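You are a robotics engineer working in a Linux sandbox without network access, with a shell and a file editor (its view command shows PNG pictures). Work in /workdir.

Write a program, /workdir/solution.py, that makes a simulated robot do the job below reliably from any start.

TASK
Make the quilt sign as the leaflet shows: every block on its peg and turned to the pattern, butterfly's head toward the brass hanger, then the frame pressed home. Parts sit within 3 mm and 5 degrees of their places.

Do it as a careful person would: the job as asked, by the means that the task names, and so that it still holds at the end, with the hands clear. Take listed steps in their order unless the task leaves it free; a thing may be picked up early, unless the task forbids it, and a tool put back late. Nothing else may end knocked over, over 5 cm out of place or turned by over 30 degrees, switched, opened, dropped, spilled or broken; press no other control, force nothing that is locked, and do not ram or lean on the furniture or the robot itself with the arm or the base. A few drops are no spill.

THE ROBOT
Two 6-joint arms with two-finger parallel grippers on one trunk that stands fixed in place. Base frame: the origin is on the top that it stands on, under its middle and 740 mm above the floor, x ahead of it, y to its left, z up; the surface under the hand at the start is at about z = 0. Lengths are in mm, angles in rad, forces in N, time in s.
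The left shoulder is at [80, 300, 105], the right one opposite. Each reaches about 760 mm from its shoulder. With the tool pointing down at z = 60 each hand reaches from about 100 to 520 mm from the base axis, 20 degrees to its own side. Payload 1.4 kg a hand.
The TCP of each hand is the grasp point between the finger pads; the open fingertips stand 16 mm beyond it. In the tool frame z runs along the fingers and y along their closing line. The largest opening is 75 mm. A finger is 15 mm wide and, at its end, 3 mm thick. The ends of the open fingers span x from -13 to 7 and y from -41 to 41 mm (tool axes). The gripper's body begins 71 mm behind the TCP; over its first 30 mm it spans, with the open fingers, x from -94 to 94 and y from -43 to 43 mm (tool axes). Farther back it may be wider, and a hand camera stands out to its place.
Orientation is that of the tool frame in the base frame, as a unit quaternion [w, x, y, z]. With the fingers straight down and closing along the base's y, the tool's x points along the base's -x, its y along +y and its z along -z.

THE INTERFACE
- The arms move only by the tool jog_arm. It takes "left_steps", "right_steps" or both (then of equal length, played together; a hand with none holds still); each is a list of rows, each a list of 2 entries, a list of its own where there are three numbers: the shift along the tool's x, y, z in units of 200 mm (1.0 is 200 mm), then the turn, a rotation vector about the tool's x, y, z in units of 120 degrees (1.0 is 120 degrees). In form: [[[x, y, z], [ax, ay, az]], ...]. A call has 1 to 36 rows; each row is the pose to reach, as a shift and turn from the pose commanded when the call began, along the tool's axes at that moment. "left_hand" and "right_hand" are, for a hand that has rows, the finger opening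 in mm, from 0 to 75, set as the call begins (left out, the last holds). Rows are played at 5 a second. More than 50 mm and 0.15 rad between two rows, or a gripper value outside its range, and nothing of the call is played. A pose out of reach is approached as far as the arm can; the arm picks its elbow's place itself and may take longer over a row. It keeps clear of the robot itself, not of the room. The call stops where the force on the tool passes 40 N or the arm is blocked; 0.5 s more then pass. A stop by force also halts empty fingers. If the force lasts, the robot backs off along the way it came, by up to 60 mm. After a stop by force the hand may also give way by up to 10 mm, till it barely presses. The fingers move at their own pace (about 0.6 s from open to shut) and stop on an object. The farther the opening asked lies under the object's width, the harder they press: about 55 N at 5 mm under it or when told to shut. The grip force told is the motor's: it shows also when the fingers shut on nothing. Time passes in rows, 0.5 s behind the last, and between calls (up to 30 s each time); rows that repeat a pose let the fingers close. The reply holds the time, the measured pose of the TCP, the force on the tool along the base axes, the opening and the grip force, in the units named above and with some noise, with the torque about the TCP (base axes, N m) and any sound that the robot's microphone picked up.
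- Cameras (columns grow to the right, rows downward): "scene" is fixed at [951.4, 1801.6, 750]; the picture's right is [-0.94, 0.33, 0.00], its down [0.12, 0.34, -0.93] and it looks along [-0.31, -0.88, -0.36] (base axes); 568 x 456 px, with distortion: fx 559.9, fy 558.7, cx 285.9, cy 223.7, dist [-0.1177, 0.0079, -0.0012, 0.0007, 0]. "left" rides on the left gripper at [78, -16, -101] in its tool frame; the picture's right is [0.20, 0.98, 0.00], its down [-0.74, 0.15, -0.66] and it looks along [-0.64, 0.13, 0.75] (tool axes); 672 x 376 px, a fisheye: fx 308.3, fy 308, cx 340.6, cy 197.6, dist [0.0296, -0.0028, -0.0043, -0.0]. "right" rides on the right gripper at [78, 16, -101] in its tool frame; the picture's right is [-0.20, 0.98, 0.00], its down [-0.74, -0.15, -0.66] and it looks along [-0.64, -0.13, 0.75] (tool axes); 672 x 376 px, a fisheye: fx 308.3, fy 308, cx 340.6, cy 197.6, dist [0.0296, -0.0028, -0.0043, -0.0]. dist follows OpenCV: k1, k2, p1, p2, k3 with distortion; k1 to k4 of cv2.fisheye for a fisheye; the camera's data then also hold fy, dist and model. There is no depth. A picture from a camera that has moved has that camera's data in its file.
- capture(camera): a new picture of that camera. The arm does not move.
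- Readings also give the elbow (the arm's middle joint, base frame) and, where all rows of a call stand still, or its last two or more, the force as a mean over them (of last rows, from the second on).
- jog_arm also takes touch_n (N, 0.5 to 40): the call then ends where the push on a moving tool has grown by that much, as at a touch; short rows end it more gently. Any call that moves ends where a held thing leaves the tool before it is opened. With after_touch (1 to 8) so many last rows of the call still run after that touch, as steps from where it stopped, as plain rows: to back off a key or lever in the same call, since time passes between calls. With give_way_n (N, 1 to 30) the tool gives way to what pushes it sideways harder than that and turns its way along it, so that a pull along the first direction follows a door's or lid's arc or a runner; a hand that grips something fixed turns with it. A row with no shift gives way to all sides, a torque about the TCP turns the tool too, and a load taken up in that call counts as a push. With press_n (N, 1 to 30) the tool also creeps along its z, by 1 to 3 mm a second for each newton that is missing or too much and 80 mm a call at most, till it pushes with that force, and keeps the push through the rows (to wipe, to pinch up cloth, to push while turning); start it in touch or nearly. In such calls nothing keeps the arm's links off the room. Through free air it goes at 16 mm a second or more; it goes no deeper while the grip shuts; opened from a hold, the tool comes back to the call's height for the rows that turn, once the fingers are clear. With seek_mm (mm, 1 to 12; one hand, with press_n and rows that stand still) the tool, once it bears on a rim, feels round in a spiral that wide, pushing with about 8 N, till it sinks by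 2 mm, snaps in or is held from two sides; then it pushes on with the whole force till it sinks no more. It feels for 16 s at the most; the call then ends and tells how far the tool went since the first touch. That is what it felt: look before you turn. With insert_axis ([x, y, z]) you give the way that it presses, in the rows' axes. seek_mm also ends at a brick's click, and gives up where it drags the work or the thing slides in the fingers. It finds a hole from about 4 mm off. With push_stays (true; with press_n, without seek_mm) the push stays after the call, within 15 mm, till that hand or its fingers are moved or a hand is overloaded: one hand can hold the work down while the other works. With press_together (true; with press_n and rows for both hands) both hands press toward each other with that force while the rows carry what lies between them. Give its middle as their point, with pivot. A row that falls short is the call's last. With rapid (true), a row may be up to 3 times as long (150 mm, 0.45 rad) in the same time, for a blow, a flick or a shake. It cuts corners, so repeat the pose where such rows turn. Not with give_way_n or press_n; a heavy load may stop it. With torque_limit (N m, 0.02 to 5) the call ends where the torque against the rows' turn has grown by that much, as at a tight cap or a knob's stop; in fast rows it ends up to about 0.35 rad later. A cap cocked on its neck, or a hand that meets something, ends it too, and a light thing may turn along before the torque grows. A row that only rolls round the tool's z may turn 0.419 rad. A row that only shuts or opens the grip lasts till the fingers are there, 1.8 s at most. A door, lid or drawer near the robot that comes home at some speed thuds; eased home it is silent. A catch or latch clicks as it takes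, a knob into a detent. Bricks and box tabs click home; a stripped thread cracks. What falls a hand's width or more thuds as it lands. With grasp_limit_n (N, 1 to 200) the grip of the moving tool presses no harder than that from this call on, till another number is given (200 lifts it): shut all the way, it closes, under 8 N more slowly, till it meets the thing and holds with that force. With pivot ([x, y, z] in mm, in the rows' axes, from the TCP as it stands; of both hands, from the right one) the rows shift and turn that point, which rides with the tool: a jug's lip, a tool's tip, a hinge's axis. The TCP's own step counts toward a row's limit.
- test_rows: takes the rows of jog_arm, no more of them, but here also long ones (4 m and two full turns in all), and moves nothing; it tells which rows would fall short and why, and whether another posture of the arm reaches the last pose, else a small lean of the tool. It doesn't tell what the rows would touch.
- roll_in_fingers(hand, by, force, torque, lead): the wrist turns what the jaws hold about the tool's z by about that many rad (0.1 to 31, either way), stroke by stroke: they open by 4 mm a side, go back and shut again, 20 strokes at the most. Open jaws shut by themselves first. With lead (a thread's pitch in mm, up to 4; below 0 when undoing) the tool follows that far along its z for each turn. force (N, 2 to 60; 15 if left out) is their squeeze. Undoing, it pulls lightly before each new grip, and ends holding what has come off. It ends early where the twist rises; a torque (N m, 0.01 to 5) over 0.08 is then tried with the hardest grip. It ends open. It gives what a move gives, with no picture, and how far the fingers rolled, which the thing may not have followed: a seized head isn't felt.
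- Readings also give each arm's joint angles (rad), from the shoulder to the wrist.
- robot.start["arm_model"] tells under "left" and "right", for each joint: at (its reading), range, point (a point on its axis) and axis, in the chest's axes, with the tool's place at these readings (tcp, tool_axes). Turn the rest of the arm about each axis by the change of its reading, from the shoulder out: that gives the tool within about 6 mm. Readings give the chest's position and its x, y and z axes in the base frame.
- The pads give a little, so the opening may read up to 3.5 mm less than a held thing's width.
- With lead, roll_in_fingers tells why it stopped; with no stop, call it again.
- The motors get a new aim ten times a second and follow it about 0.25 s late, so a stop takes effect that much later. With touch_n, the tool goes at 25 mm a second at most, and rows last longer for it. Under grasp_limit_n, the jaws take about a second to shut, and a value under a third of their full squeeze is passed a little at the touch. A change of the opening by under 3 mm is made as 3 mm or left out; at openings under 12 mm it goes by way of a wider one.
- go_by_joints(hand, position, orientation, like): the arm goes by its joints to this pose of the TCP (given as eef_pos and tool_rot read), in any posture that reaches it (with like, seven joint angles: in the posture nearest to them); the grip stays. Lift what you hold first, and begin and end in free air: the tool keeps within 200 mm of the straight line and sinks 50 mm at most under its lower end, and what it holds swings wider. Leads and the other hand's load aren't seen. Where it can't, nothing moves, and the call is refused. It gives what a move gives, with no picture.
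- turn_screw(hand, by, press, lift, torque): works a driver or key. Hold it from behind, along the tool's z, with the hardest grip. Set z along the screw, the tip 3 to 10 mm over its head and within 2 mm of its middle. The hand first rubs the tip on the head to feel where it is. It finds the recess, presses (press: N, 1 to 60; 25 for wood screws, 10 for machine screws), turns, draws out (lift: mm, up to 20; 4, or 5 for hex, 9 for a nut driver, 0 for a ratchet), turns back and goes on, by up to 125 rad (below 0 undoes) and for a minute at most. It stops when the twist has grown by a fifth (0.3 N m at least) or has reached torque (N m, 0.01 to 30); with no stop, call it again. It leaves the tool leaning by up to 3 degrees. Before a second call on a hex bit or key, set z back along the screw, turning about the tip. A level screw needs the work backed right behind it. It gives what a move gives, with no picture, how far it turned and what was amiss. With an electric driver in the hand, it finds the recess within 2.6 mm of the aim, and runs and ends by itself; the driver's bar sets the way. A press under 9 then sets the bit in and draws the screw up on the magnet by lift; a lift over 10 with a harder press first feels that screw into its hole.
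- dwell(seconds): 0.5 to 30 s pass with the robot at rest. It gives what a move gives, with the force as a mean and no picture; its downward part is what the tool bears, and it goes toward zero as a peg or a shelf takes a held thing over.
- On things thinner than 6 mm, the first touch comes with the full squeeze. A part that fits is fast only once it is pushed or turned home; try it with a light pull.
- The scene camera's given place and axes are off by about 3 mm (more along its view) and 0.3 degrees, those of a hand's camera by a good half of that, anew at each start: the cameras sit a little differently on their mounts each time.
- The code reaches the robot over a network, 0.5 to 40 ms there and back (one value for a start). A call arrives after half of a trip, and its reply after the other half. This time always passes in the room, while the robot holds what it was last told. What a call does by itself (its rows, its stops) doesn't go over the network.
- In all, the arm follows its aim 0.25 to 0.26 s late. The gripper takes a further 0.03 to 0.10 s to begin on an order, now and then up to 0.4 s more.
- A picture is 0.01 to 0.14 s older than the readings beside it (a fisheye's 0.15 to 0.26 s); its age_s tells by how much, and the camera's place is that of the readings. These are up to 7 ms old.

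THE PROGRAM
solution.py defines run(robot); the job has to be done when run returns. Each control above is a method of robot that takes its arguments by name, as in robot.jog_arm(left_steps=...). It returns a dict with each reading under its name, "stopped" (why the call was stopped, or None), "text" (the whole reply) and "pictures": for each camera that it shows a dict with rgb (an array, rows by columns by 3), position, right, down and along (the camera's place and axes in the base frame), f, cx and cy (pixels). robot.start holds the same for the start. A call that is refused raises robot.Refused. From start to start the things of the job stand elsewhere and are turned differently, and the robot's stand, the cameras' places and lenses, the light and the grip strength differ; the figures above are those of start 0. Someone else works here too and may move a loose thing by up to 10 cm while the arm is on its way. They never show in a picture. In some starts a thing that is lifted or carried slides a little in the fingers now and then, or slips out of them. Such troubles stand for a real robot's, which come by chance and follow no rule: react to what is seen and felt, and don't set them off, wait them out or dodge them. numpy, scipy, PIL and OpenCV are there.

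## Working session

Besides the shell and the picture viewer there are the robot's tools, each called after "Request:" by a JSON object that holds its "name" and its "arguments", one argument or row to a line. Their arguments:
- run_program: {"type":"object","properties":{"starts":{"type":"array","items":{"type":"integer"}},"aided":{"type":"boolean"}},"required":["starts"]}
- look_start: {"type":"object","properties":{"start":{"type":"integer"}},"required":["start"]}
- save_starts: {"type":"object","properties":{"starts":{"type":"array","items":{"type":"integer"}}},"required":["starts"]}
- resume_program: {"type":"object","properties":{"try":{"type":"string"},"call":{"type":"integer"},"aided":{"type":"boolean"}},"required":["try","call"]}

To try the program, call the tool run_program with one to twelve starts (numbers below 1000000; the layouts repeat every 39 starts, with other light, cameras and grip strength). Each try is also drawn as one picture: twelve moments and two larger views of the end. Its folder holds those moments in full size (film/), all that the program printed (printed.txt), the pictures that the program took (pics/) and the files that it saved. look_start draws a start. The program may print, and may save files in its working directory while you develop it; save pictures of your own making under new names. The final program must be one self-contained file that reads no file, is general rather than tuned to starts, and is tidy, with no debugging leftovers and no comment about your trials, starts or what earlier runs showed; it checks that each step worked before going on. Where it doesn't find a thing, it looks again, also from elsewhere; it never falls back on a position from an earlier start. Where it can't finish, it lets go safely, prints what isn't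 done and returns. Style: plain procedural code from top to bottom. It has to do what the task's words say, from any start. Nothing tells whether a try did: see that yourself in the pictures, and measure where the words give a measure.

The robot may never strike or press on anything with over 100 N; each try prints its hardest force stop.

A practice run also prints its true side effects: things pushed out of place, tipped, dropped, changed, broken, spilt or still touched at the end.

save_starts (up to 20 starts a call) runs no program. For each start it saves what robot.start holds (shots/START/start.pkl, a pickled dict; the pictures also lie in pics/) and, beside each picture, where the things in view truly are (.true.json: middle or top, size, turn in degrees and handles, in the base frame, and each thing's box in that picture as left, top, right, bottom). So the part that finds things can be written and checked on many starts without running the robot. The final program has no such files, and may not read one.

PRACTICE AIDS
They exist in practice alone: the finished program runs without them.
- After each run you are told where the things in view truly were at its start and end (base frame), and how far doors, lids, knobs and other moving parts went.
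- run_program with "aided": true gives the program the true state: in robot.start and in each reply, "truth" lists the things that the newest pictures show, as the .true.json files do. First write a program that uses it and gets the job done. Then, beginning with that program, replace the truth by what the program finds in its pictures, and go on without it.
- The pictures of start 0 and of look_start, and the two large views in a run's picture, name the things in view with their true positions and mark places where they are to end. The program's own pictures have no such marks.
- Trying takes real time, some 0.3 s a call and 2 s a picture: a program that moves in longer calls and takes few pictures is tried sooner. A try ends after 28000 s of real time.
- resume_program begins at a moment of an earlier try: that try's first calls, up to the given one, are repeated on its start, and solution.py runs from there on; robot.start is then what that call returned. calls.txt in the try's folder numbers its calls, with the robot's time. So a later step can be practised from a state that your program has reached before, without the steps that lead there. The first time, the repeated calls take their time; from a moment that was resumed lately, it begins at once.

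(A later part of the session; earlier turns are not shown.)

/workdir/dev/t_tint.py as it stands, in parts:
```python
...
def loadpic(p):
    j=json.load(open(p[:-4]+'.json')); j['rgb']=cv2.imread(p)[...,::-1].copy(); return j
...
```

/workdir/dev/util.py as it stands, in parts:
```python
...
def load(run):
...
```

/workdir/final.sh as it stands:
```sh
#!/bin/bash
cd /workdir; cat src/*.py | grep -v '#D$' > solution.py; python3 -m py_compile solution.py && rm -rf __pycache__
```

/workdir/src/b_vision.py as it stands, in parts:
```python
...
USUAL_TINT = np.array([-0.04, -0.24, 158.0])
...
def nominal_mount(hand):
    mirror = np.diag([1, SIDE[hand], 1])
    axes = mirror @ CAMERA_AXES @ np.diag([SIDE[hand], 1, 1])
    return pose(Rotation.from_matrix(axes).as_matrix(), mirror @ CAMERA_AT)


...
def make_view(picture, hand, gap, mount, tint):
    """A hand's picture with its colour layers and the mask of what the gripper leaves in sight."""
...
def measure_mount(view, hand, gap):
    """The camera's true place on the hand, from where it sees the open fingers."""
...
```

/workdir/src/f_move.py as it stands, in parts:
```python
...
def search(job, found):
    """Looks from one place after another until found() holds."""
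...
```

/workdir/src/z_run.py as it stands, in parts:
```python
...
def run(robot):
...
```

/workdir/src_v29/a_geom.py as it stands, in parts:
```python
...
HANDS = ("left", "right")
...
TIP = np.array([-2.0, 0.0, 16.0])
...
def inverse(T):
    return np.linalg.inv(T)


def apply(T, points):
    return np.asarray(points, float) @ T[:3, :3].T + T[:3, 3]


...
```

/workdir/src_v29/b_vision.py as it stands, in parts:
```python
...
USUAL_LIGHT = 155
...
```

Request:
{"name": "run_program", "arguments": {
  "starts": [30136,78,40023,40064,40105,40146,40187,40228,40269,40310,40351,40392]
}}

```text
start 30136: the program ran to its end; ended at 738 s after 377 calls; force stops 0; side effects: none; picture: runs/039_start30136/film.png
truly, at the start (base frame, mm): blue quilt block middle [341.0, 370.0, 10.0], turned 75.0 degrees; red quilt block middle [288.0, 443.0, 10.0], turned -22.0 degrees; green quilt block middle [431.0, 453.0, 10.0], turned -165.0 degrees; red quilt block middle [39.0, 100.0, 10.0], turned 106.0 degrees; butterfly block middle [572.0, 263.0, 10.0], turned -90.0 degrees; red quilt block middle [103.0, -44.0, 10.0], turned -44.0 degrees; green quilt block middle [380.0, -128.0, 10.0], turned 167.0 degrees; red quilt block middle [561.0, 454.0, 10.0], turned 76.0 degrees; blue quilt block middle [453.0, 327.0, 10.0], turned -143.0 degrees; quilt sign frame middle [499.0, 37.0, 17.0], turned -125.0 degrees; red enamel paint can middle [304.0, -276.0, 37.0], turned -136.0 degrees; quilt sign board middle [298.0, 197.0, 14.0], turned -135.0 degrees; blue enamel paint can middle [223.0, -329.0, 37.0], turned -148.0 degrees; green enamel paint can middle [173.0, -414.0, 37.0], turned -119.0 degrees; clay pot middle [297.0, -622.0, 55.0], turned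 45.0 degrees; daisy spinner leaflet middle [743.0, -248.0, 133.0], turned 45.0 degrees
truly, at the end (base frame, mm): blue quilt block middle [355.0, 209.0, 27.0], turned -45.0 degrees; red quilt block middle [321.0, 175.0, 27.0], turned 45.0 degrees; green quilt block middle [286.0, 140.0, 27.0], turned -134.0 degrees; red quilt block middle [252.0, 243.0, 27.0], turned -135.0 degrees; butterfly block middle [287.0, 209.0, 27.0], turned -135.0 degrees; red quilt block middle [321.0, 243.0, 27.0], turned 135.0 degrees; green quilt block middle [287.0, 278.0, 27.0], turned 45.0 degrees; red quilt block middle [252.0, 174.0, 27.0], turned -45.0 degrees; blue quilt block middle [218.0, 208.0, 27.0], turned 135.0 degrees; quilt sign frame middle [286.0, 209.0, 30.0], turned -45.0 degrees; blue enamel paint can middle [223.0, -329.0, 37.0], turned -148.0 degrees; red enamel paint can middle [304.0, -276.0, 37.0], turned -136.0 degrees; green enamel paint can middle [173.0, -414.0, 37.0], turned -119.0 degrees; quilt sign board middle [298.0, 197.0, 14.0], turned -135.0 degrees; clay pot middle [297.0, -622.0, 55.0], turned 45.0 degrees
The quilt sign is made.

start 78: the program ran to its end; ended at 638 s after 322 calls; force stops 0; side effects: none; picture: runs/039_start78/film.png
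truly, at the start (base frame, mm): blue quilt block middle [269.0, 356.0, 10.0], turned -164.0 degrees; red quilt block middle [396.0, 350.0, 10.0], turned 106.0 degrees; green quilt block middle [601.0, 285.0, 10.0], turned -148.0 degrees; red quilt block middle [85.0, 94.0, 10.0], turned -2.0 degrees; butterfly block middle [455.0, 459.0, 10.0], turned 55.0 degrees; red quilt block middle [364.0, -226.0, 10.0], turned 65.0 degrees; green quilt block middle [174.0, -35.0, 10.0], turned -100.0 degrees; red quilt block middle [475.0, 305.0, 10.0], turned -60.0 degrees; blue quilt block middle [430.0, 192.0, 10.0], turned 26.0 degrees; quilt sign frame middle [472.0, -86.0, 17.0], turned -142.0 degrees; red enamel paint can middle [304.0, -346.0, 37.0], turned -136.0 degrees; quilt sign board middle [298.0, 127.0, 14.0], turned -135.0 degrees; blue enamel paint can middle [223.0, -400.0, 37.0], turned -148.0 degrees; green enamel paint can middle [173.0, -484.0, 37.0], turned -119.0 degrees; daisy spinner leaflet middle [743.0, -319.0, 133.0], turned 45.0 degrees; quilt sign leaflet middle [792.0, 160.0, 133.0], turned -140.0 degrees
truly, at the end (base frame, mm): blue quilt block middle [217.0, 139.0, 27.0], turned 135.0 degrees; red quilt block middle [321.0, 173.0, 27.0], turned 135.0 degrees; green quilt block middle [286.0, 207.0, 27.0], turned 45.0 degrees; red quilt block middle [252.0, 103.0, 27.0], turned -45.0 degrees; butterfly block middle [287.0, 138.0, 27.0], turned -135.0 degrees; red quilt block middle [252.0, 173.0, 27.0], turned -135.0 degrees; green quilt block middle [286.0, 69.0, 27.0], turned -135.0 degrees; red quilt block middle [321.0, 104.0, 27.0], turned 45.0 degrees; blue quilt block middle [355.0, 138.0, 27.0], turned -45.0 degrees; quilt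 sign frame middle [286.0, 139.0, 30.0], turned -135.0 degrees; blue enamel paint can middle [223.0, -400.0, 37.0], turned -148.0 degrees; red enamel paint can middle [304.0, -346.0, 37.0], turned -136.0 degrees; green enamel paint can middle [173.0, -484.0, 37.0], turned -119.0 degrees; clay pot middle [297.0, -693.0, 55.0], turned 45.0 degrees; quilt sign board middle [298.0, 127.0, 14.0], turned -135.0 degrees
The quilt sign is made.

start 40023: the program ran to its end; ended at 806 s after 394 calls; force stops 0; side effects: none; picture: runs/039_start40023/film.png
truly, at the start (base frame, mm): blue quilt block middle [158.0, 207.0, 10.0], turned 39.0 degrees; red quilt block middle [462.0, 119.0, 10.0], turned 41.0 degrees; green quilt block middle [236.0, 47.0, 10.0], turned 106.0 degrees; red quilt block middle [322.0, -256.0, 10.0], turned 168.0 degrees; butterfly block middle [263.0, 140.0, 10.0], turned 159.0 degrees; red quilt block middle [479.0, -391.0, 10.0], turned -115.0 degrees; green quilt block middle [494.0, -219.0, 10.0], turned 0.0 degrees; red quilt block middle [474.0, 209.0, 10.0], turned 69.0 degrees; blue quilt block middle [261.0, 229.0, 10.0], turned -159.0 degrees; quilt sign frame middle [559.0, -53.0, 17.0], turned -85.0 degrees; quilt sign leaflet middle [638.0, 295.0, 133.0], turned -84.0 degrees; quilt sign board middle [321.0, -100.0, 14.0], turned -90.0 degrees; red enamel paint can middle [660.0, -430.0, 37.0], turned -91.0 degrees; blue enamel paint can middle [640.0, -525.0, 37.0], turned -103.0 degrees; green enamel paint can middle [665.0, -620.0, 37.0], turned -74.0 degrees
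truly, at the end (base frame, mm): blue quilt block middle [257.0, -149.0, 27.0], turned -180.0 degrees; red quilt block middle [305.0, -150.0, 27.0], turned 0.0 degrees; green quilt block middle [256.0, -51.0, 27.0], turned 89.0 degrees; red quilt block middle [355.0, -100.0, 27.0], turned 91.0 degrees; butterfly block middle [306.0, -100.0, 27.0], turned -90.0 degrees; red quilt block middle [305.0, -51.0, 27.0], turned 179.0 degrees; green quilt block middle [354.0, -149.0, 27.0], turned -89.0 degrees; red quilt block middle [256.0, -101.0, 27.0], turned -90.0 degrees; blue quilt block middle [354.0, -52.0, 27.0], turned 0.0 degrees; quilt sign frame middle [305.0, -100.0, 30.0], turned 0.0 degrees; quilt sign board middle [321.0, -100.0, 14.0], turned -90.0 degrees
The quilt sign is made.

start 40064: the program ran to its end; ended at 709 s after 353 calls; force stops 0; side effects: none; picture: runs/039_start40064/film.png
truly, at the start (base frame, mm): blue quilt block middle [398.0, 44.0, 10.0], turned 1.0 degrees; red quilt block middle [97.0, 76.0, 10.0], turned -169.0 degrees; green quilt block middle [256.0, 295.0, 10.0], turned -22.0 degrees; red quilt block middle [493.0, -228.0, 10.0], turned -117.0 degrees; butterfly block middle [268.0, 117.0, 10.0], turned -115.0 degrees; red quilt block middle [454.0, -351.0, 10.0], turned -68.0 degrees; green quilt block middle [428.0, -465.0, 10.0], turned -16.0 degrees; red quilt block middle [246.0, 191.0, 10.0], turned 92.0 degrees; blue quilt block middle [364.0, 196.0, 10.0], turned -128.0 degrees; quilt sign frame middle [648.0, -164.0, 17.0], turned 85.0 degrees; quilt sign board middle [321.0, -100.0, 14.0], turned -90.0 degrees; quilt sign leaflet middle [656.0, 238.0, 133.0], turned -93.0 degrees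; red enamel paint can middle [660.0, -430.0, 37.0], turned -91.0 degrees; blue enamel paint can middle [640.0, -525.0, 37.0], turned -103.0 degrees; green enamel paint can middle [665.0, -620.0, 37.0], turned -74.0 degrees
truly, at the end (base frame, mm): blue quilt block middle [354.0, -52.0, 27.0], turned -1.0 degrees; red quilt block middle [256.0, -100.0, 27.0], turned -90.0 degrees; green quilt block middle [256.0, -51.0, 27.0], turned 90.0 degrees; red quilt block middle [305.0, -51.0, 27.0], turned 180.0 degrees; butterfly block middle [305.0, -101.0, 27.0], turned -90.0 degrees; red quilt block middle [354.0, -100.0, 27.0], turned 90.0 degrees; green quilt block middle [354.0, -149.0, 27.0], turned -91.0 degrees; red quilt block middle [305.0, -149.0, 27.0], turned 0.0 degrees; blue quilt block middle [256.0, -149.0, 27.0], turned 180.0 degrees; quilt sign frame middle [305.0, -100.0, 30.0], turned 180.0 degrees; quilt sign board middle [321.0, -100.0, 14.0], turned -90.0 degrees
The quilt sign is made.

start 40105: the program ran to its end; ended at 756 s after 374 calls; force stops 0; side effects: none; picture: runs/039_start40105/film.png
truly, at the start (base frame, mm): blue quilt block middle [532.0, -23.0, 10.0], turned 50.0 degrees; green quilt block middle [348.0, 235.0, 10.0], turned -32.0 degrees; red quilt block middle [349.0, -272.0, 10.0], turned -169.0 degrees; butterfly block middle [341.0, 87.0, 10.0], turned 1.0 degrees; red quilt block middle [430.0, -210.0, 10.0], turned -61.0 degrees; green quilt block middle [457.0, -322.0, 10.0], turned -98.0 degrees; red quilt block middle [477.0, 90.0, 10.0], turned -1.0 degrees; blue quilt block middle [368.0, 347.0, 10.0], turned 60.0 degrees; quilt sign frame middle [622.0, -206.0, 17.0],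 turned -179.0 degrees; quilt sign leaflet middle [637.0, 279.0, 133.0], turned -90.0 degrees; quilt sign board middle [321.0, -50.0, 14.0], turned -90.0 degrees; red enamel paint can middle [660.0, -380.0, 37.0], turned -91.0 degrees; blue enamel paint can middle [640.0, -475.0, 37.0], turned -103.0 degrees; green enamel paint can middle [665.0, -570.0, 37.0], turned -74.0 degrees
truly, at the end (base frame, mm): blue quilt block middle [256.0, -99.0, 27.0], turned -180.0 degrees; red quilt block middle [305.0, -99.0, 27.0], turned 1.0 degrees; green quilt block middle [256.0, -1.0, 27.0], turned 90.0 degrees; red quilt block middle [304.0, -1.0, 27.0], turned -180.0 degrees; butterfly block middle [305.0, -50.0, 27.0], turned -90.0 degrees; red quilt block middle [353.0, -49.0, 27.0], turned 90.0 degrees; green quilt block middle [353.0, -98.0, 27.0], turned -89.0 degrees; red quilt block middle [255.0, -50.0, 27.0], turned -90.0 degrees; blue quilt block middle [353.0, -1.0, 27.0], turned 0.0 degrees; quilt sign frame middle [305.0, -50.0, 30.0], turned -180.0 degrees; quilt sign board middle [321.0, -50.0, 14.0], turned -90.0 degrees
Lost hold of the frame; looking for it again.
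The quilt sign is made.

start 40146: the program ran to its end; ended at 724 s after 353 calls; force stops 0; side effects: none; picture: runs/039_start40146/film.png
truly, at the start (base frame, mm): blue quilt block middle [493.0, 32.0, 10.0], turned 53.0 degrees; red quilt block middle [258.0, 41.0, 10.0], turned 167.0 degrees; green quilt block middle [141.0, -9.0, 10.0], turned -7.0 degrees; red quilt block middle [369.0, -249.0, 10.0], turned 171.0 degrees; butterfly block middle [249.0, 132.0, 10.0], turned -105.0 degrees; red quilt block middle [537.0, -397.0, 10.0], turned -174.0 degrees; green quilt block middle [387.0, -363.0, 10.0], turned -87.0 degrees; red quilt block middle [34.0, 139.0, 10.0], turned -21.0 degrees; blue quilt block middle [390.0, 103.0, 10.0], turned 177.0 degrees; quilt sign frame middle [583.0, -181.0, 17.0], turned -96.0 degrees; quilt sign leaflet middle [627.0, 311.0, 133.0], turned -85.0 degrees; quilt sign board middle [321.0, -100.0, 14.0], turned -90.0 degrees; red enamel paint can middle [660.0, -430.0, 37.0], turned -91.0 degrees; blue enamel paint can middle [640.0, -525.0, 37.0], turned -103.0 degrees; green enamel paint can middle [665.0, -620.0, 37.0], turned -74.0 degrees
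truly, at the end (base frame, mm): blue quilt block middle [257.0, -149.0, 27.0], turned -179.0 degrees; red quilt block middle [354.0, -100.0, 27.0], turned 90.0 degrees; green quilt block middle [256.0, -52.0, 27.0], turned 90.0 degrees; red quilt block middle [306.0, -51.0, 27.0], turned -180.0 degrees; butterfly block middle [306.0, -100.0, 27.0], turned -90.0 degrees; red quilt block middle [306.0, -149.0, 27.0], turned 0.0 degrees; green quilt block middle [355.0, -149.0, 27.0], turned -89.0 degrees; red quilt block middle [257.0, -100.0, 27.0], turned -90.0 degrees; blue quilt block middle [354.0, -51.0, 27.0], turned 0.0 degrees; quilt sign frame middle [305.0, -100.0, 30.0], turned 0.0 degrees; quilt sign board middle [321.0, -100.0, 14.0], turned -90.0 degrees; quilt sign leaflet middle [627.0, 311.0, 133.0], turned -85.0 degrees
The quilt sign is made.

start 40187: the program ran to its end; ended at 634 s after 319 calls; force stops 0; side effects: none; picture: runs/039_start40187/film.png
truly, at the start (base frame, mm): blue quilt block middle [286.0, 380.0, 10.0], turned 82.0 degrees; red quilt block middle [619.0, 519.0, 10.0], turned 67.0 degrees; green quilt block middle [497.0, 470.0, 10.0], turned -26.0 degrees; red quilt block middle [323.0, -22.0, 10.0], turned 166.0 degrees; butterfly block middle [482.0, 329.0, 10.0], turned -101.0 degrees; red quilt block middle [256.0, -88.0, 10.0], turned -22.0 degrees; green quilt block middle [180.0, 73.0, 10.0], turned -172.0 degrees; red quilt block middle [355.0, 433.0, 10.0], turned 149.0 degrees; blue quilt block middle [577.0, 305.0, 10.0], turned 37.0 degrees; quilt sign frame middle [591.0, 2.0, 17.0], turned -52.0 degrees; red enamel paint can middle [375.0, -276.0, 37.0], turned -136.0 degrees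; blue enamel paint can middle [293.0, -329.0, 37.0], turned -148.0 degrees; green enamel paint can middle [244.0, -414.0, 37.0], turned -119.0 degrees; clay pot middle [368.0, -622.0, 55.0], turned 45.0 degrees; daisy spinner leaflet middle [814.0, -248.0, 133.0], turned 45.0 degrees
truly, at the end (base frame, mm): blue quilt block middle [427.0, 209.0, 27.0], turned -44.0 degrees; red quilt block middle [323.0, 243.0, 27.0], turned -135.0 degrees; green quilt block middle [358.0, 278.0, 27.0], turned 45.0 degrees; red quilt block middle [392.0, 243.0, 27.0], turned 135.0 degrees; butterfly block middle [358.0, 209.0, 27.0], turned -135.0 degrees; red quilt block middle [323.0, 174.0, 27.0], turned -45.0 degrees; green quilt block middle [358.0, 139.0, 27.0], turned -134.0 degrees; red quilt block middle [392.0, 174.0, 27.0], turned 46.0 degrees; blue quilt block middle [289.0, 208.0, 27.0], turned 135.0 degrees; quilt sign frame middle [357.0, 209.0, 30.0], turned -45.0 degrees; green enamel paint can middle [244.0, -414.0, 37.0], turned -119.0 degrees; blue enamel paint can middle [293.0, -329.0, 37.0], turned -148.0 degrees; red enamel paint can middle [375.0, -276.0, 37.0], turned -136.0 degrees; clay pot middle [368.0, -622.0, 55.0], turned 45.0 degrees; quilt sign board middle [369.0, 197.0, 14.0], turned -135.0 degrees
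The quilt sign is made.

start 40228: the program ran to its end; ended at 652 s after 316 calls; force stops 0; side effects: none; picture: runs/039_start40228/film.png
truly, at the start (base frame, mm): blue quilt block middle [446.0, 94.0, 10.0], turned -66.0 degrees; red quilt block middle [-1.0, 124.0, 10.0], turned 38.0 degrees; green quilt block middle [398.0, 349.0, 10.0], turned 168.0 degrees; red quilt block middle [454.0, -13.0, 10.0], turned -68.0 degrees; butterfly block middle [267.0, 354.0, 10.0], turned 156.0 degrees; red quilt block middle [370.0, -116.0, 10.0], turned -12.0 degrees; green quilt block middle [254.0, -99.0, 10.0], turned -24.0 degrees; red quilt block middle [178.0, 282.0, 10.0], turned 167.0 degrees; blue quilt block middle [289.0, 223.0, 10.0], turned 106.0 degrees; quilt sign frame middle [608.0, 52.0, 17.0], turned -92.0 degrees; quilt sign leaflet middle [582.0, 404.0, 133.0], turned -86.0 degrees; blue enamel paint can middle [590.0, -375.0, 37.0], turned -103.0 degrees; red enamel paint can middle [610.0, -280.0, 37.0], turned -91.0 degrees; quilt sign board middle [271.0, 50.0, 14.0], turned -90.0 degrees
truly, at the end (base frame, mm): blue quilt block middle [206.0, 1.0, 27.0], turned -179.0 degrees; red quilt block middle [206.0, 50.0, 27.0], turned -90.0 degrees; green quilt block middle [206.0, 99.0, 27.0], turned 90.0 degrees; red quilt block middle [255.0, 99.0, 27.0], turned -180.0 degrees; butterfly block middle [255.0, 50.0, 27.0], turned -89.0 degrees; red quilt block middle [303.0, 51.0, 27.0], turned 90.0 degrees; green quilt block middle [304.0, 2.0, 27.0], turned -90.0 degrees; red quilt block middle [255.0, 1.0, 27.0], turned 0.0 degrees; blue quilt block middle [303.0, 99.0, 27.0], turned 0.0 degrees; quilt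 sign frame middle [255.0, 50.0, 30.0], turned 0.0 degrees; quilt sign leaflet middle [582.0, 404.0, 133.0], turned -86.0 degrees; blue enamel paint can middle [590.0, -375.0, 37.0], turned -103.0 degrees; quilt sign board middle [271.0, 50.0, 14.0], turned -90.0 degrees; green enamel paint can middle [615.0, -470.0, 37.0], turned -74.0 degrees
The quilt sign is made.

start 40269: the program ran to its end; ended at 649 s after 323 calls; force stops 0; side effects: none; picture: runs/039_start40269/film.png
truly, at the start (base frame, mm): blue quilt block middle [458.0, 262.0, 10.0], turned 63.0 degrees; red quilt block middle [592.0, 307.0, 10.0], turned 59.0 degrees; green quilt block middle [285.0, 393.0, 10.0], turned -36.0 degrees; red quilt block middle [188.0, -123.0, 10.0], turned 81.0 degrees; butterfly block middle [451.0, 445.0, 10.0], turned -76.0 degrees; red quilt block middle [268.0, -212.0, 10.0], turned 98.0 degrees; green quilt block middle [121.0, 112.0, 10.0], turned 50.0 degrees; red quilt block middle [548.0, 235.0, 10.0], turned 159.0 degrees; blue quilt block middle [218.0, -14.0, 10.0], turned -177.0 degrees; quilt sign frame middle [487.0, -17.0, 17.0], turned -146.0 degrees; red enamel paint can middle [304.0, -346.0, 37.0], turned -136.0 degrees; quilt sign board middle [298.0, 127.0, 14.0], turned -135.0 degrees; blue enamel paint can middle [223.0, -400.0, 37.0], turned -148.0 degrees; green enamel paint can middle [173.0, -484.0, 37.0], turned -119.0 degrees; daisy spinner leaflet middle [743.0, -319.0, 133.0], turned 45.0 degrees; clay pot middle [297.0, -693.0, 55.0], turned 45.0 degrees
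truly, at the end (base frame, mm): blue quilt block middle [355.0, 138.0, 27.0], turned -44.0 degrees; red quilt block middle [252.0, 172.0, 27.0], turned -135.0 degrees; green quilt block middle [286.0, 206.0, 27.0], turned 45.0 degrees; red quilt block middle [321.0, 103.0, 27.0], turned 46.0 degrees; butterfly block middle [286.0, 138.0, 27.0], turned -134.0 degrees; red quilt block middle [252.0, 103.0, 27.0], turned -45.0 degrees; green quilt block middle [286.0, 69.0, 27.0], turned -135.0 degrees; red quilt block middle [321.0, 172.0, 27.0], turned 135.0 degrees; blue quilt block middle [217.0, 138.0, 27.0], turned 135.0 degrees; quilt sign frame middle [286.0, 138.0, 30.0], turned -45.0 degrees; blue enamel paint can middle [223.0, -400.0, 37.0], turned -148.0 degrees; red enamel paint can middle [304.0, -346.0, 37.0], turned -136.0 degrees; green enamel paint can middle [173.0, -484.0, 37.0], turned -119.0 degrees; clay pot middle [297.0, -693.0, 55.0], turned 45.0 degrees; quilt sign board middle [298.0, 126.0, 14.0], turned -135.0 degrees
The quilt sign is made.

start 40310: the program ran to its end; ended at 788 s after 390 calls; force stops 0; side effects: none; picture: runs/039_start40310/film.png
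truly, at the start (base frame, mm): blue quilt block middle [210.0, 456.0, 10.0], turned 84.0 degrees; red quilt block middle [423.0, 215.0, 10.0], turned -173.0 degrees; green quilt block middle [567.0, 299.0, 10.0], turned -169.0 degrees; red quilt block middle [114.0, 31.0, 10.0], turned 95.0 degrees; butterfly block middle [342.0, 400.0, 10.0], turned 105.0 degrees; red quilt block middle [190.0, -190.0, 10.0], turned -126.0 degrees; green quilt block middle [84.0, -144.0, 10.0], turned -4.0 degrees; red quilt block middle [537.0, 431.0, 10.0], turned -173.0 degrees; blue quilt block middle [536.0, 198.0, 10.0], turned 131.0 degrees; quilt sign frame middle [486.0, -102.0, 17.0], turned -59.0 degrees; red enamel paint can middle [304.0, -346.0, 37.0], turned -136.0 degrees; blue enamel paint can middle [223.0, -400.0, 37.0], turned -148.0 degrees; green enamel paint can middle [173.0, -484.0, 37.0], turned -119.0 degrees; daisy spinner leaflet middle [743.0, -319.0, 133.0], turned 45.0 degrees; clay pot middle [297.0, -693.0, 55.0], turned 45.0 degrees
truly, at the end (base frame, mm): blue quilt block middle [217.0, 138.0, 27.0], turned 135.0 degrees; red quilt block middle [321.0, 103.0, 27.0], turned 45.0 degrees; green quilt block middle [287.0, 68.0, 27.0], turned -134.0 degrees; red quilt block middle [252.0, 172.0, 27.0], turned -135.0 degrees; butterfly block middle [287.0, 137.0, 27.0], turned -135.0 degrees; red quilt block middle [252.0, 103.0, 27.0], turned -45.0 degrees; green quilt block middle [286.0, 207.0, 27.0], turned 46.0 degrees; red quilt block middle [321.0, 173.0, 27.0], turned 135.0 degrees; blue quilt block middle [356.0, 137.0, 27.0], turned -45.0 degrees; quilt sign frame middle [287.0, 138.0, 30.0], turned -45.0 degrees; green enamel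 paint can middle [173.0, -484.0, 37.0], turned -119.0 degrees; blue enamel paint can middle [223.0, -400.0, 37.0], turned -148.0 degrees; red enamel paint can middle [304.0, -346.0, 37.0], turned -136.0 degrees; clay pot middle [297.0, -693.0, 55.0], turned 45.0 degrees; quilt sign board middle [298.0, 127.0, 14.0], turned -135.0 degrees
The quilt sign is made.

start 40351: the program ran to its end; ended at 688 s after 341 calls; force stops 0; side effects: none; picture: runs/039_start40351/film.png
truly, at the start (base frame, mm): blue quilt block middle [543.0, 186.0, 10.0], turned 76.0 degrees; red quilt block middle [288.0, 367.0, 10.0], turned 144.0 degrees; green quilt block middle [404.0, 360.0, 10.0], turned -81.0 degrees; red quilt block middle [102.0, 121.0, 10.0], turned 132.0 degrees; butterfly block middle [365.0, 261.0, 10.0], turned 147.0 degrees; red quilt block middle [138.0, -85.0, 10.0], turned -116.0 degrees; green quilt block middle [302.0, -198.0, 10.0], turned 51.0 degrees; red quilt block middle [537.0, 422.0, 10.0], turned -30.0 degrees; blue quilt block middle [452.0, 272.0, 10.0], turned 131.0 degrees; quilt sign frame middle [494.0, -44.0, 17.0], turned 76.0 degrees; red enamel paint can middle [304.0, -346.0, 37.0], turned -136.0 degrees; quilt sign board middle [298.0, 127.0, 14.0], turned -135.0 degrees; blue enamel paint can middle [223.0, -400.0, 37.0], turned -148.0 degrees; green enamel paint can middle [173.0, -484.0, 37.0], turned -119.0 degrees; daisy spinner leaflet middle [743.0, -319.0, 133.0], turned 45.0 degrees; quilt sign leaflet middle [795.0, 171.0, 133.0], turned -136.0 degrees
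truly, at the end (base frame, mm): blue quilt block middle [217.0, 138.0, 27.0], turned 135.0 degrees; red quilt block middle [321.0, 103.0, 27.0], turned 45.0 degrees; green quilt block middle [286.0, 69.0, 27.0], turned -135.0 degrees; red quilt block middle [251.0, 103.0, 27.0], turned -45.0 degrees; butterfly block middle [286.0, 137.0, 27.0], turned -135.0 degrees; red quilt block middle [321.0, 172.0, 27.0], turned 135.0 degrees; green quilt block middle [286.0, 207.0, 27.0], turned 45.0 degrees; red quilt block middle [252.0, 173.0, 27.0], turned -135.0 degrees; blue quilt block middle [355.0, 138.0, 27.0], turned -45.0 degrees; quilt sign frame middle [286.0, 138.0, 30.0], turned 135.0 degrees; green enamel paint can middle [173.0, -484.0, 37.0], turned -119.0 degrees; blue enamel paint can middle [223.0, -400.0, 37.0], turned -148.0 degrees; red enamel paint can middle [304.0, -346.0, 37.0], turned -136.0 degrees; clay pot middle [297.0, -693.0, 55.0], turned 45.0 degrees; quilt sign board middle [297.0, 127.0, 14.0], turned -135.0 degrees
The quilt sign is made.

start 40392: the program ran to its end; ended at 669 s after 332 calls; force stops 0; side effects: none; picture: runs/039_start40392/film.png
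truly, at the start (base frame, mm): blue quilt block middle [467.0, 230.0, 10.0], turned 134.0 degrees; red quilt block middle [356.0, 280.0, 10.0], turned 168.0 degrees; green quilt block middle [379.0, 488.0, 10.0], turned -15.0 degrees; red quilt block middle [207.0, 6.0, 10.0], turned -46.0 degrees; butterfly block middle [517.0, 312.0, 10.0], turned -126.0 degrees; red quilt block middle [255.0, -147.0, 10.0], turned -4.0 degrees; green quilt block middle [60.0, -121.0, 10.0], turned 127.0 degrees; red quilt block middle [429.0, 417.0, 10.0], turned 171.0 degrees; blue quilt block middle [552.0, 202.0, 10.0], turned 42.0 degrees; quilt sign frame middle [489.0, -59.0, 17.0], turned -61.0 degrees; red enamel paint can middle [304.0, -346.0, 37.0], turned -136.0 degrees; quilt sign board middle [298.0, 127.0, 14.0], turned -135.0 degrees; blue enamel paint can middle [223.0, -400.0, 37.0], turned -148.0 degrees; green enamel paint can middle [173.0, -484.0, 37.0], turned -119.0 degrees; daisy spinner leaflet middle [743.0, -319.0, 133.0], turned 45.0 degrees; quilt sign leaflet middle [814.0, 223.0, 133.0], turned -129.0 degrees
truly, at the end (base frame, mm): blue quilt block middle [355.0, 138.0, 27.0], turned -44.0 degrees; red quilt block middle [321.0, 172.0, 27.0], turned 135.0 degrees; green quilt block middle [286.0, 69.0, 27.0], turned -135.0 degrees; red quilt block middle [321.0, 103.0, 27.0], turned 46.0 degrees; butterfly block middle [286.0, 138.0, 27.0], turned -135.0 degrees; red quilt block middle [252.0, 104.0, 27.0], turned -45.0 degrees; green quilt block middle [286.0, 207.0, 27.0], turned 45.0 degrees; red quilt block middle [252.0, 173.0, 27.0], turned -135.0 degrees; blue quilt block middle [218.0, 138.0, 27.0], turned 135.0 degrees; quilt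 sign frame middle [286.0, 138.0, 30.0], turned -45.0 degrees; green enamel paint can middle [173.0, -484.0, 37.0], turned -119.0 degrees; blue enamel paint can middle [223.0, -400.0, 37.0], turned -148.0 degrees; red enamel paint can middle [304.0, -346.0, 37.0], turned -136.0 degrees; clay pot middle [297.0, -693.0, 55.0], turned 45.0 degrees; quilt sign board middle [298.0, 127.0, 14.0], turned -135.0 degrees
The quilt sign is made.
```

```bash
cd /workdir && ./final.sh && cd dev && python3 - <<'EOF'
import glob,re,subprocess
out=subprocess.run(['python3','dig.py','039'],capture_output=True,text=True).stdout
for l in out.splitlines():
    if l.startswith('=='): print(l); continue
    if re.search(r'GRIP\?|STOP|SHORT| M\d|LOST|: s|\) s|ss|aaa|ppp|L\d+L|PRESS_?B|kk.*\|',l) or l.count('|')>2 : print('  ',l[:330])
for d in sorted(glob.glob('/workdir/runs/039*')):
    for l in open(d+'/notes.txt'):
        if 'DUMP survey' in l: print(d.split('_')[-1],len(re.findall(r"\('",l)),end='; ')
EOF
```

```text
== 039_start30136
== 039_start40023
   181 (1,0) |181 re l10> c7 458,118: p f47  f72  |202 re r10 c6 352,101: pp f47 aL9L8aL9 f57 k
== 039_start40064
== 039_start40105
   152 (1,0) |152 re l0> c6 132,150: p f47  f72  |173 re r0 c3 250,149: ppp f47 aL5 f57 k
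   315 frame |315 fr r0 c4 624,-203: p f22  LOST@327 f44  |331 fr r0 c2 579,-209: p f22 aL8 f36  fr0.92 PRESS@353 fr0.95
== 039_start40146
   255 (1,-1) |255 bl l20> c7 496,31:  |260 bl r10> c7 474,-47: p f47  f72  |283 bl r0 c1 326,-298: p f47 aL5 f57 k
== 039_start40187
== 039_start40228
== 039_start40269
   93 (-1,0) |93 re l20> c6 549,235:  f72  M106- M109- |112 re l0 c1 485,307: p f47 aL2 f57 k
== 039_start40310
== 039_start40351
== 039_start40392
== 039_start78
start30136 9; start40023 10; start40064 10; start40105 10; start40146 9; start40187 10; start40228 9; start40269 10; start40310 10; start40351 10; start40392 10; start78 10; 
```

```bash
cd /workdir/dev && cat > t_mount.py <<'EOF'
from t_tint import *
rows=[]
for d in sorted(glob.glob('/workdir/runs/0[23]?_start*')):
    for h in HANDS:
        fs=sorted(glob.glob(f'{d}/pics/*_{h}.png'))
        if len(fs)<5 or not fs[0].endswith(f'000_{h}.png'): continue
        ms=[measure_mount(make_view(loadpic(f),h,75.,nominal_mount(h),USUAL_TINT),h,75.) for f in fs[:5]]
        tips=np.array([apply(inverse(M),TIP) for M,_ in ms]); med=np.median(tips[1:],0)
        rows.append((np.linalg.norm(tips[0]-med),ms[0][1],max(s for _,s in ms),os.path.basename(d),h))
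rows.sort(reverse=True); print(len(rows),'median dev',np.median([r[0] for r in rows]),'min share',min(r[1] for r in rows))
for r in rows[:8]: print('%.2f mm share %.2f best %.2f %s %s'%r)
sh=[]
for s in sorted(glob.glob('/workdir/shots/*/start.pkl')):
    st=pickle.load(open(s,'rb'))
    for h in HANDS:
        g=float(st[h+'_finger_gap']); sh.append(measure_mount(make_view(st['pictures'][h],h,g,nominal_mount(h),USUAL_TINT),h,g)[1])
print(len(sh),np.sort(sh)[:6],np.median(sh))
EOF
python3 t_mount.py
```

```text
188 median dev 0.04920462536904095 min share 0.6794871794871795
0.23 mm share 0.71 best 0.96 039_start40228 left
0.22 mm share 0.97 best 0.97 039_start40269 left
0.21 mm share 0.95 best 0.96 021_start28 left
0.20 mm share 0.92 best 0.97 032_start1061 left
0.20 mm share 0.85 best 0.99 025_start75 right
0.20 mm share 0.78 best 0.99 021_start19 left
0.19 mm share 0.68 best 0.99 032_start92 left
0.18 mm share 0.95 best 0.99 034_start20376 left
280 [0.67 0.68 0.71 0.72 0.76 0.78] 0.9358974358974359
```

```bash
cd /workdir && ./final.sh && cp solution.py final_v30.py && cp -r src src_v30 && md5sum solution.py && awk 'length>120' solution.py; grep -n '#D\|note(\|report(\|snap(\|dump(\|open(\|pickle\|truth' solution.py; grep -n 'print(' solution.py; grep -n '^ *#' solution.py | cut -c1-130; python3 - <<'EOF'
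import ast,re
src=open('/workdir/solution.py').read(); t=ast.parse(src)
names=[n.name for n in t.body if isinstance(n,ast.FunctionDef)]
for n in t.body:
    if isinstance(n,ast.Assign):
        names+=[x.id for tg in n.targets for x in ast.walk(tg) if isinstance(x,ast.Name)]
print('unused:',[n for n in names if len(re.findall(r'\b'+n+r'\b',src))<2], 'stale:', re.findall('take_view|USUAL_LIGHT',src))
EOF
```

```text
3b19a5e9393e551aafedea9167a1d4a5  solution.py
1544:            print(f"Lost hold of the {sort}; looking for it again.")
1999:            print("Had to break off:", error)
2001:    print("Not done: " + "; ".join(undone) + "." if undone else "The quilt sign is made.")
11:# The parts, in mm. A block's frame lies in the middle of its underside, with the painted corner
12:# toward (+x, +y) or the butterfly's head toward +y. The board's +y points at the hanger.
20:# The leaflet's friendship star, row by row from the hanger: (column, row) -> (kind, quarter turns).
25:# The left hand in its tool frame; the right one is its mirror image.
36:# ---------------------------------------------------------------- rigid motions
115:# ---------------------------------------------------------------- pictures
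117:# The table top's log R/G, log B/G and brightness in a neutral camera.
207:# ---------------------------------------------------------------- fitting edge models to a picture
209:# What the inner side of an edge looks like against the outer one, as weights of log R, G and B.
400:# ---------------------------------------------------------------- finding things in top views
641:# ---------------------------------------------------------------- the arms
655:# The room that the robot keeps between its parts: balls round the left hand (tool frame), and rods
656:# (two ends and a radius) round its upper arm's foot plate, the middle pole, the pole's foot and the other arm.
663:# The calibration: for each arm six joint offsets, a shift and a lean of its foot; then the board's x, y, yaw.
859:# ---------------------------------------------------------------- what is known of the table
1177:# ---------------------------------------------------------------- planning
1357:# ---------------------------------------------------------------- moving a hand
1451:# ---------------------------------------------------------------- looking round
1526:# ---------------------------------------------------------------- taking and setting down
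1688:# ---------------------------------------------------------------- the blocks
1816:# ---------------------------------------------------------------- the frame
1938:# ---------------------------------------------------------------- the job
unused: ['run'] stale: []
```

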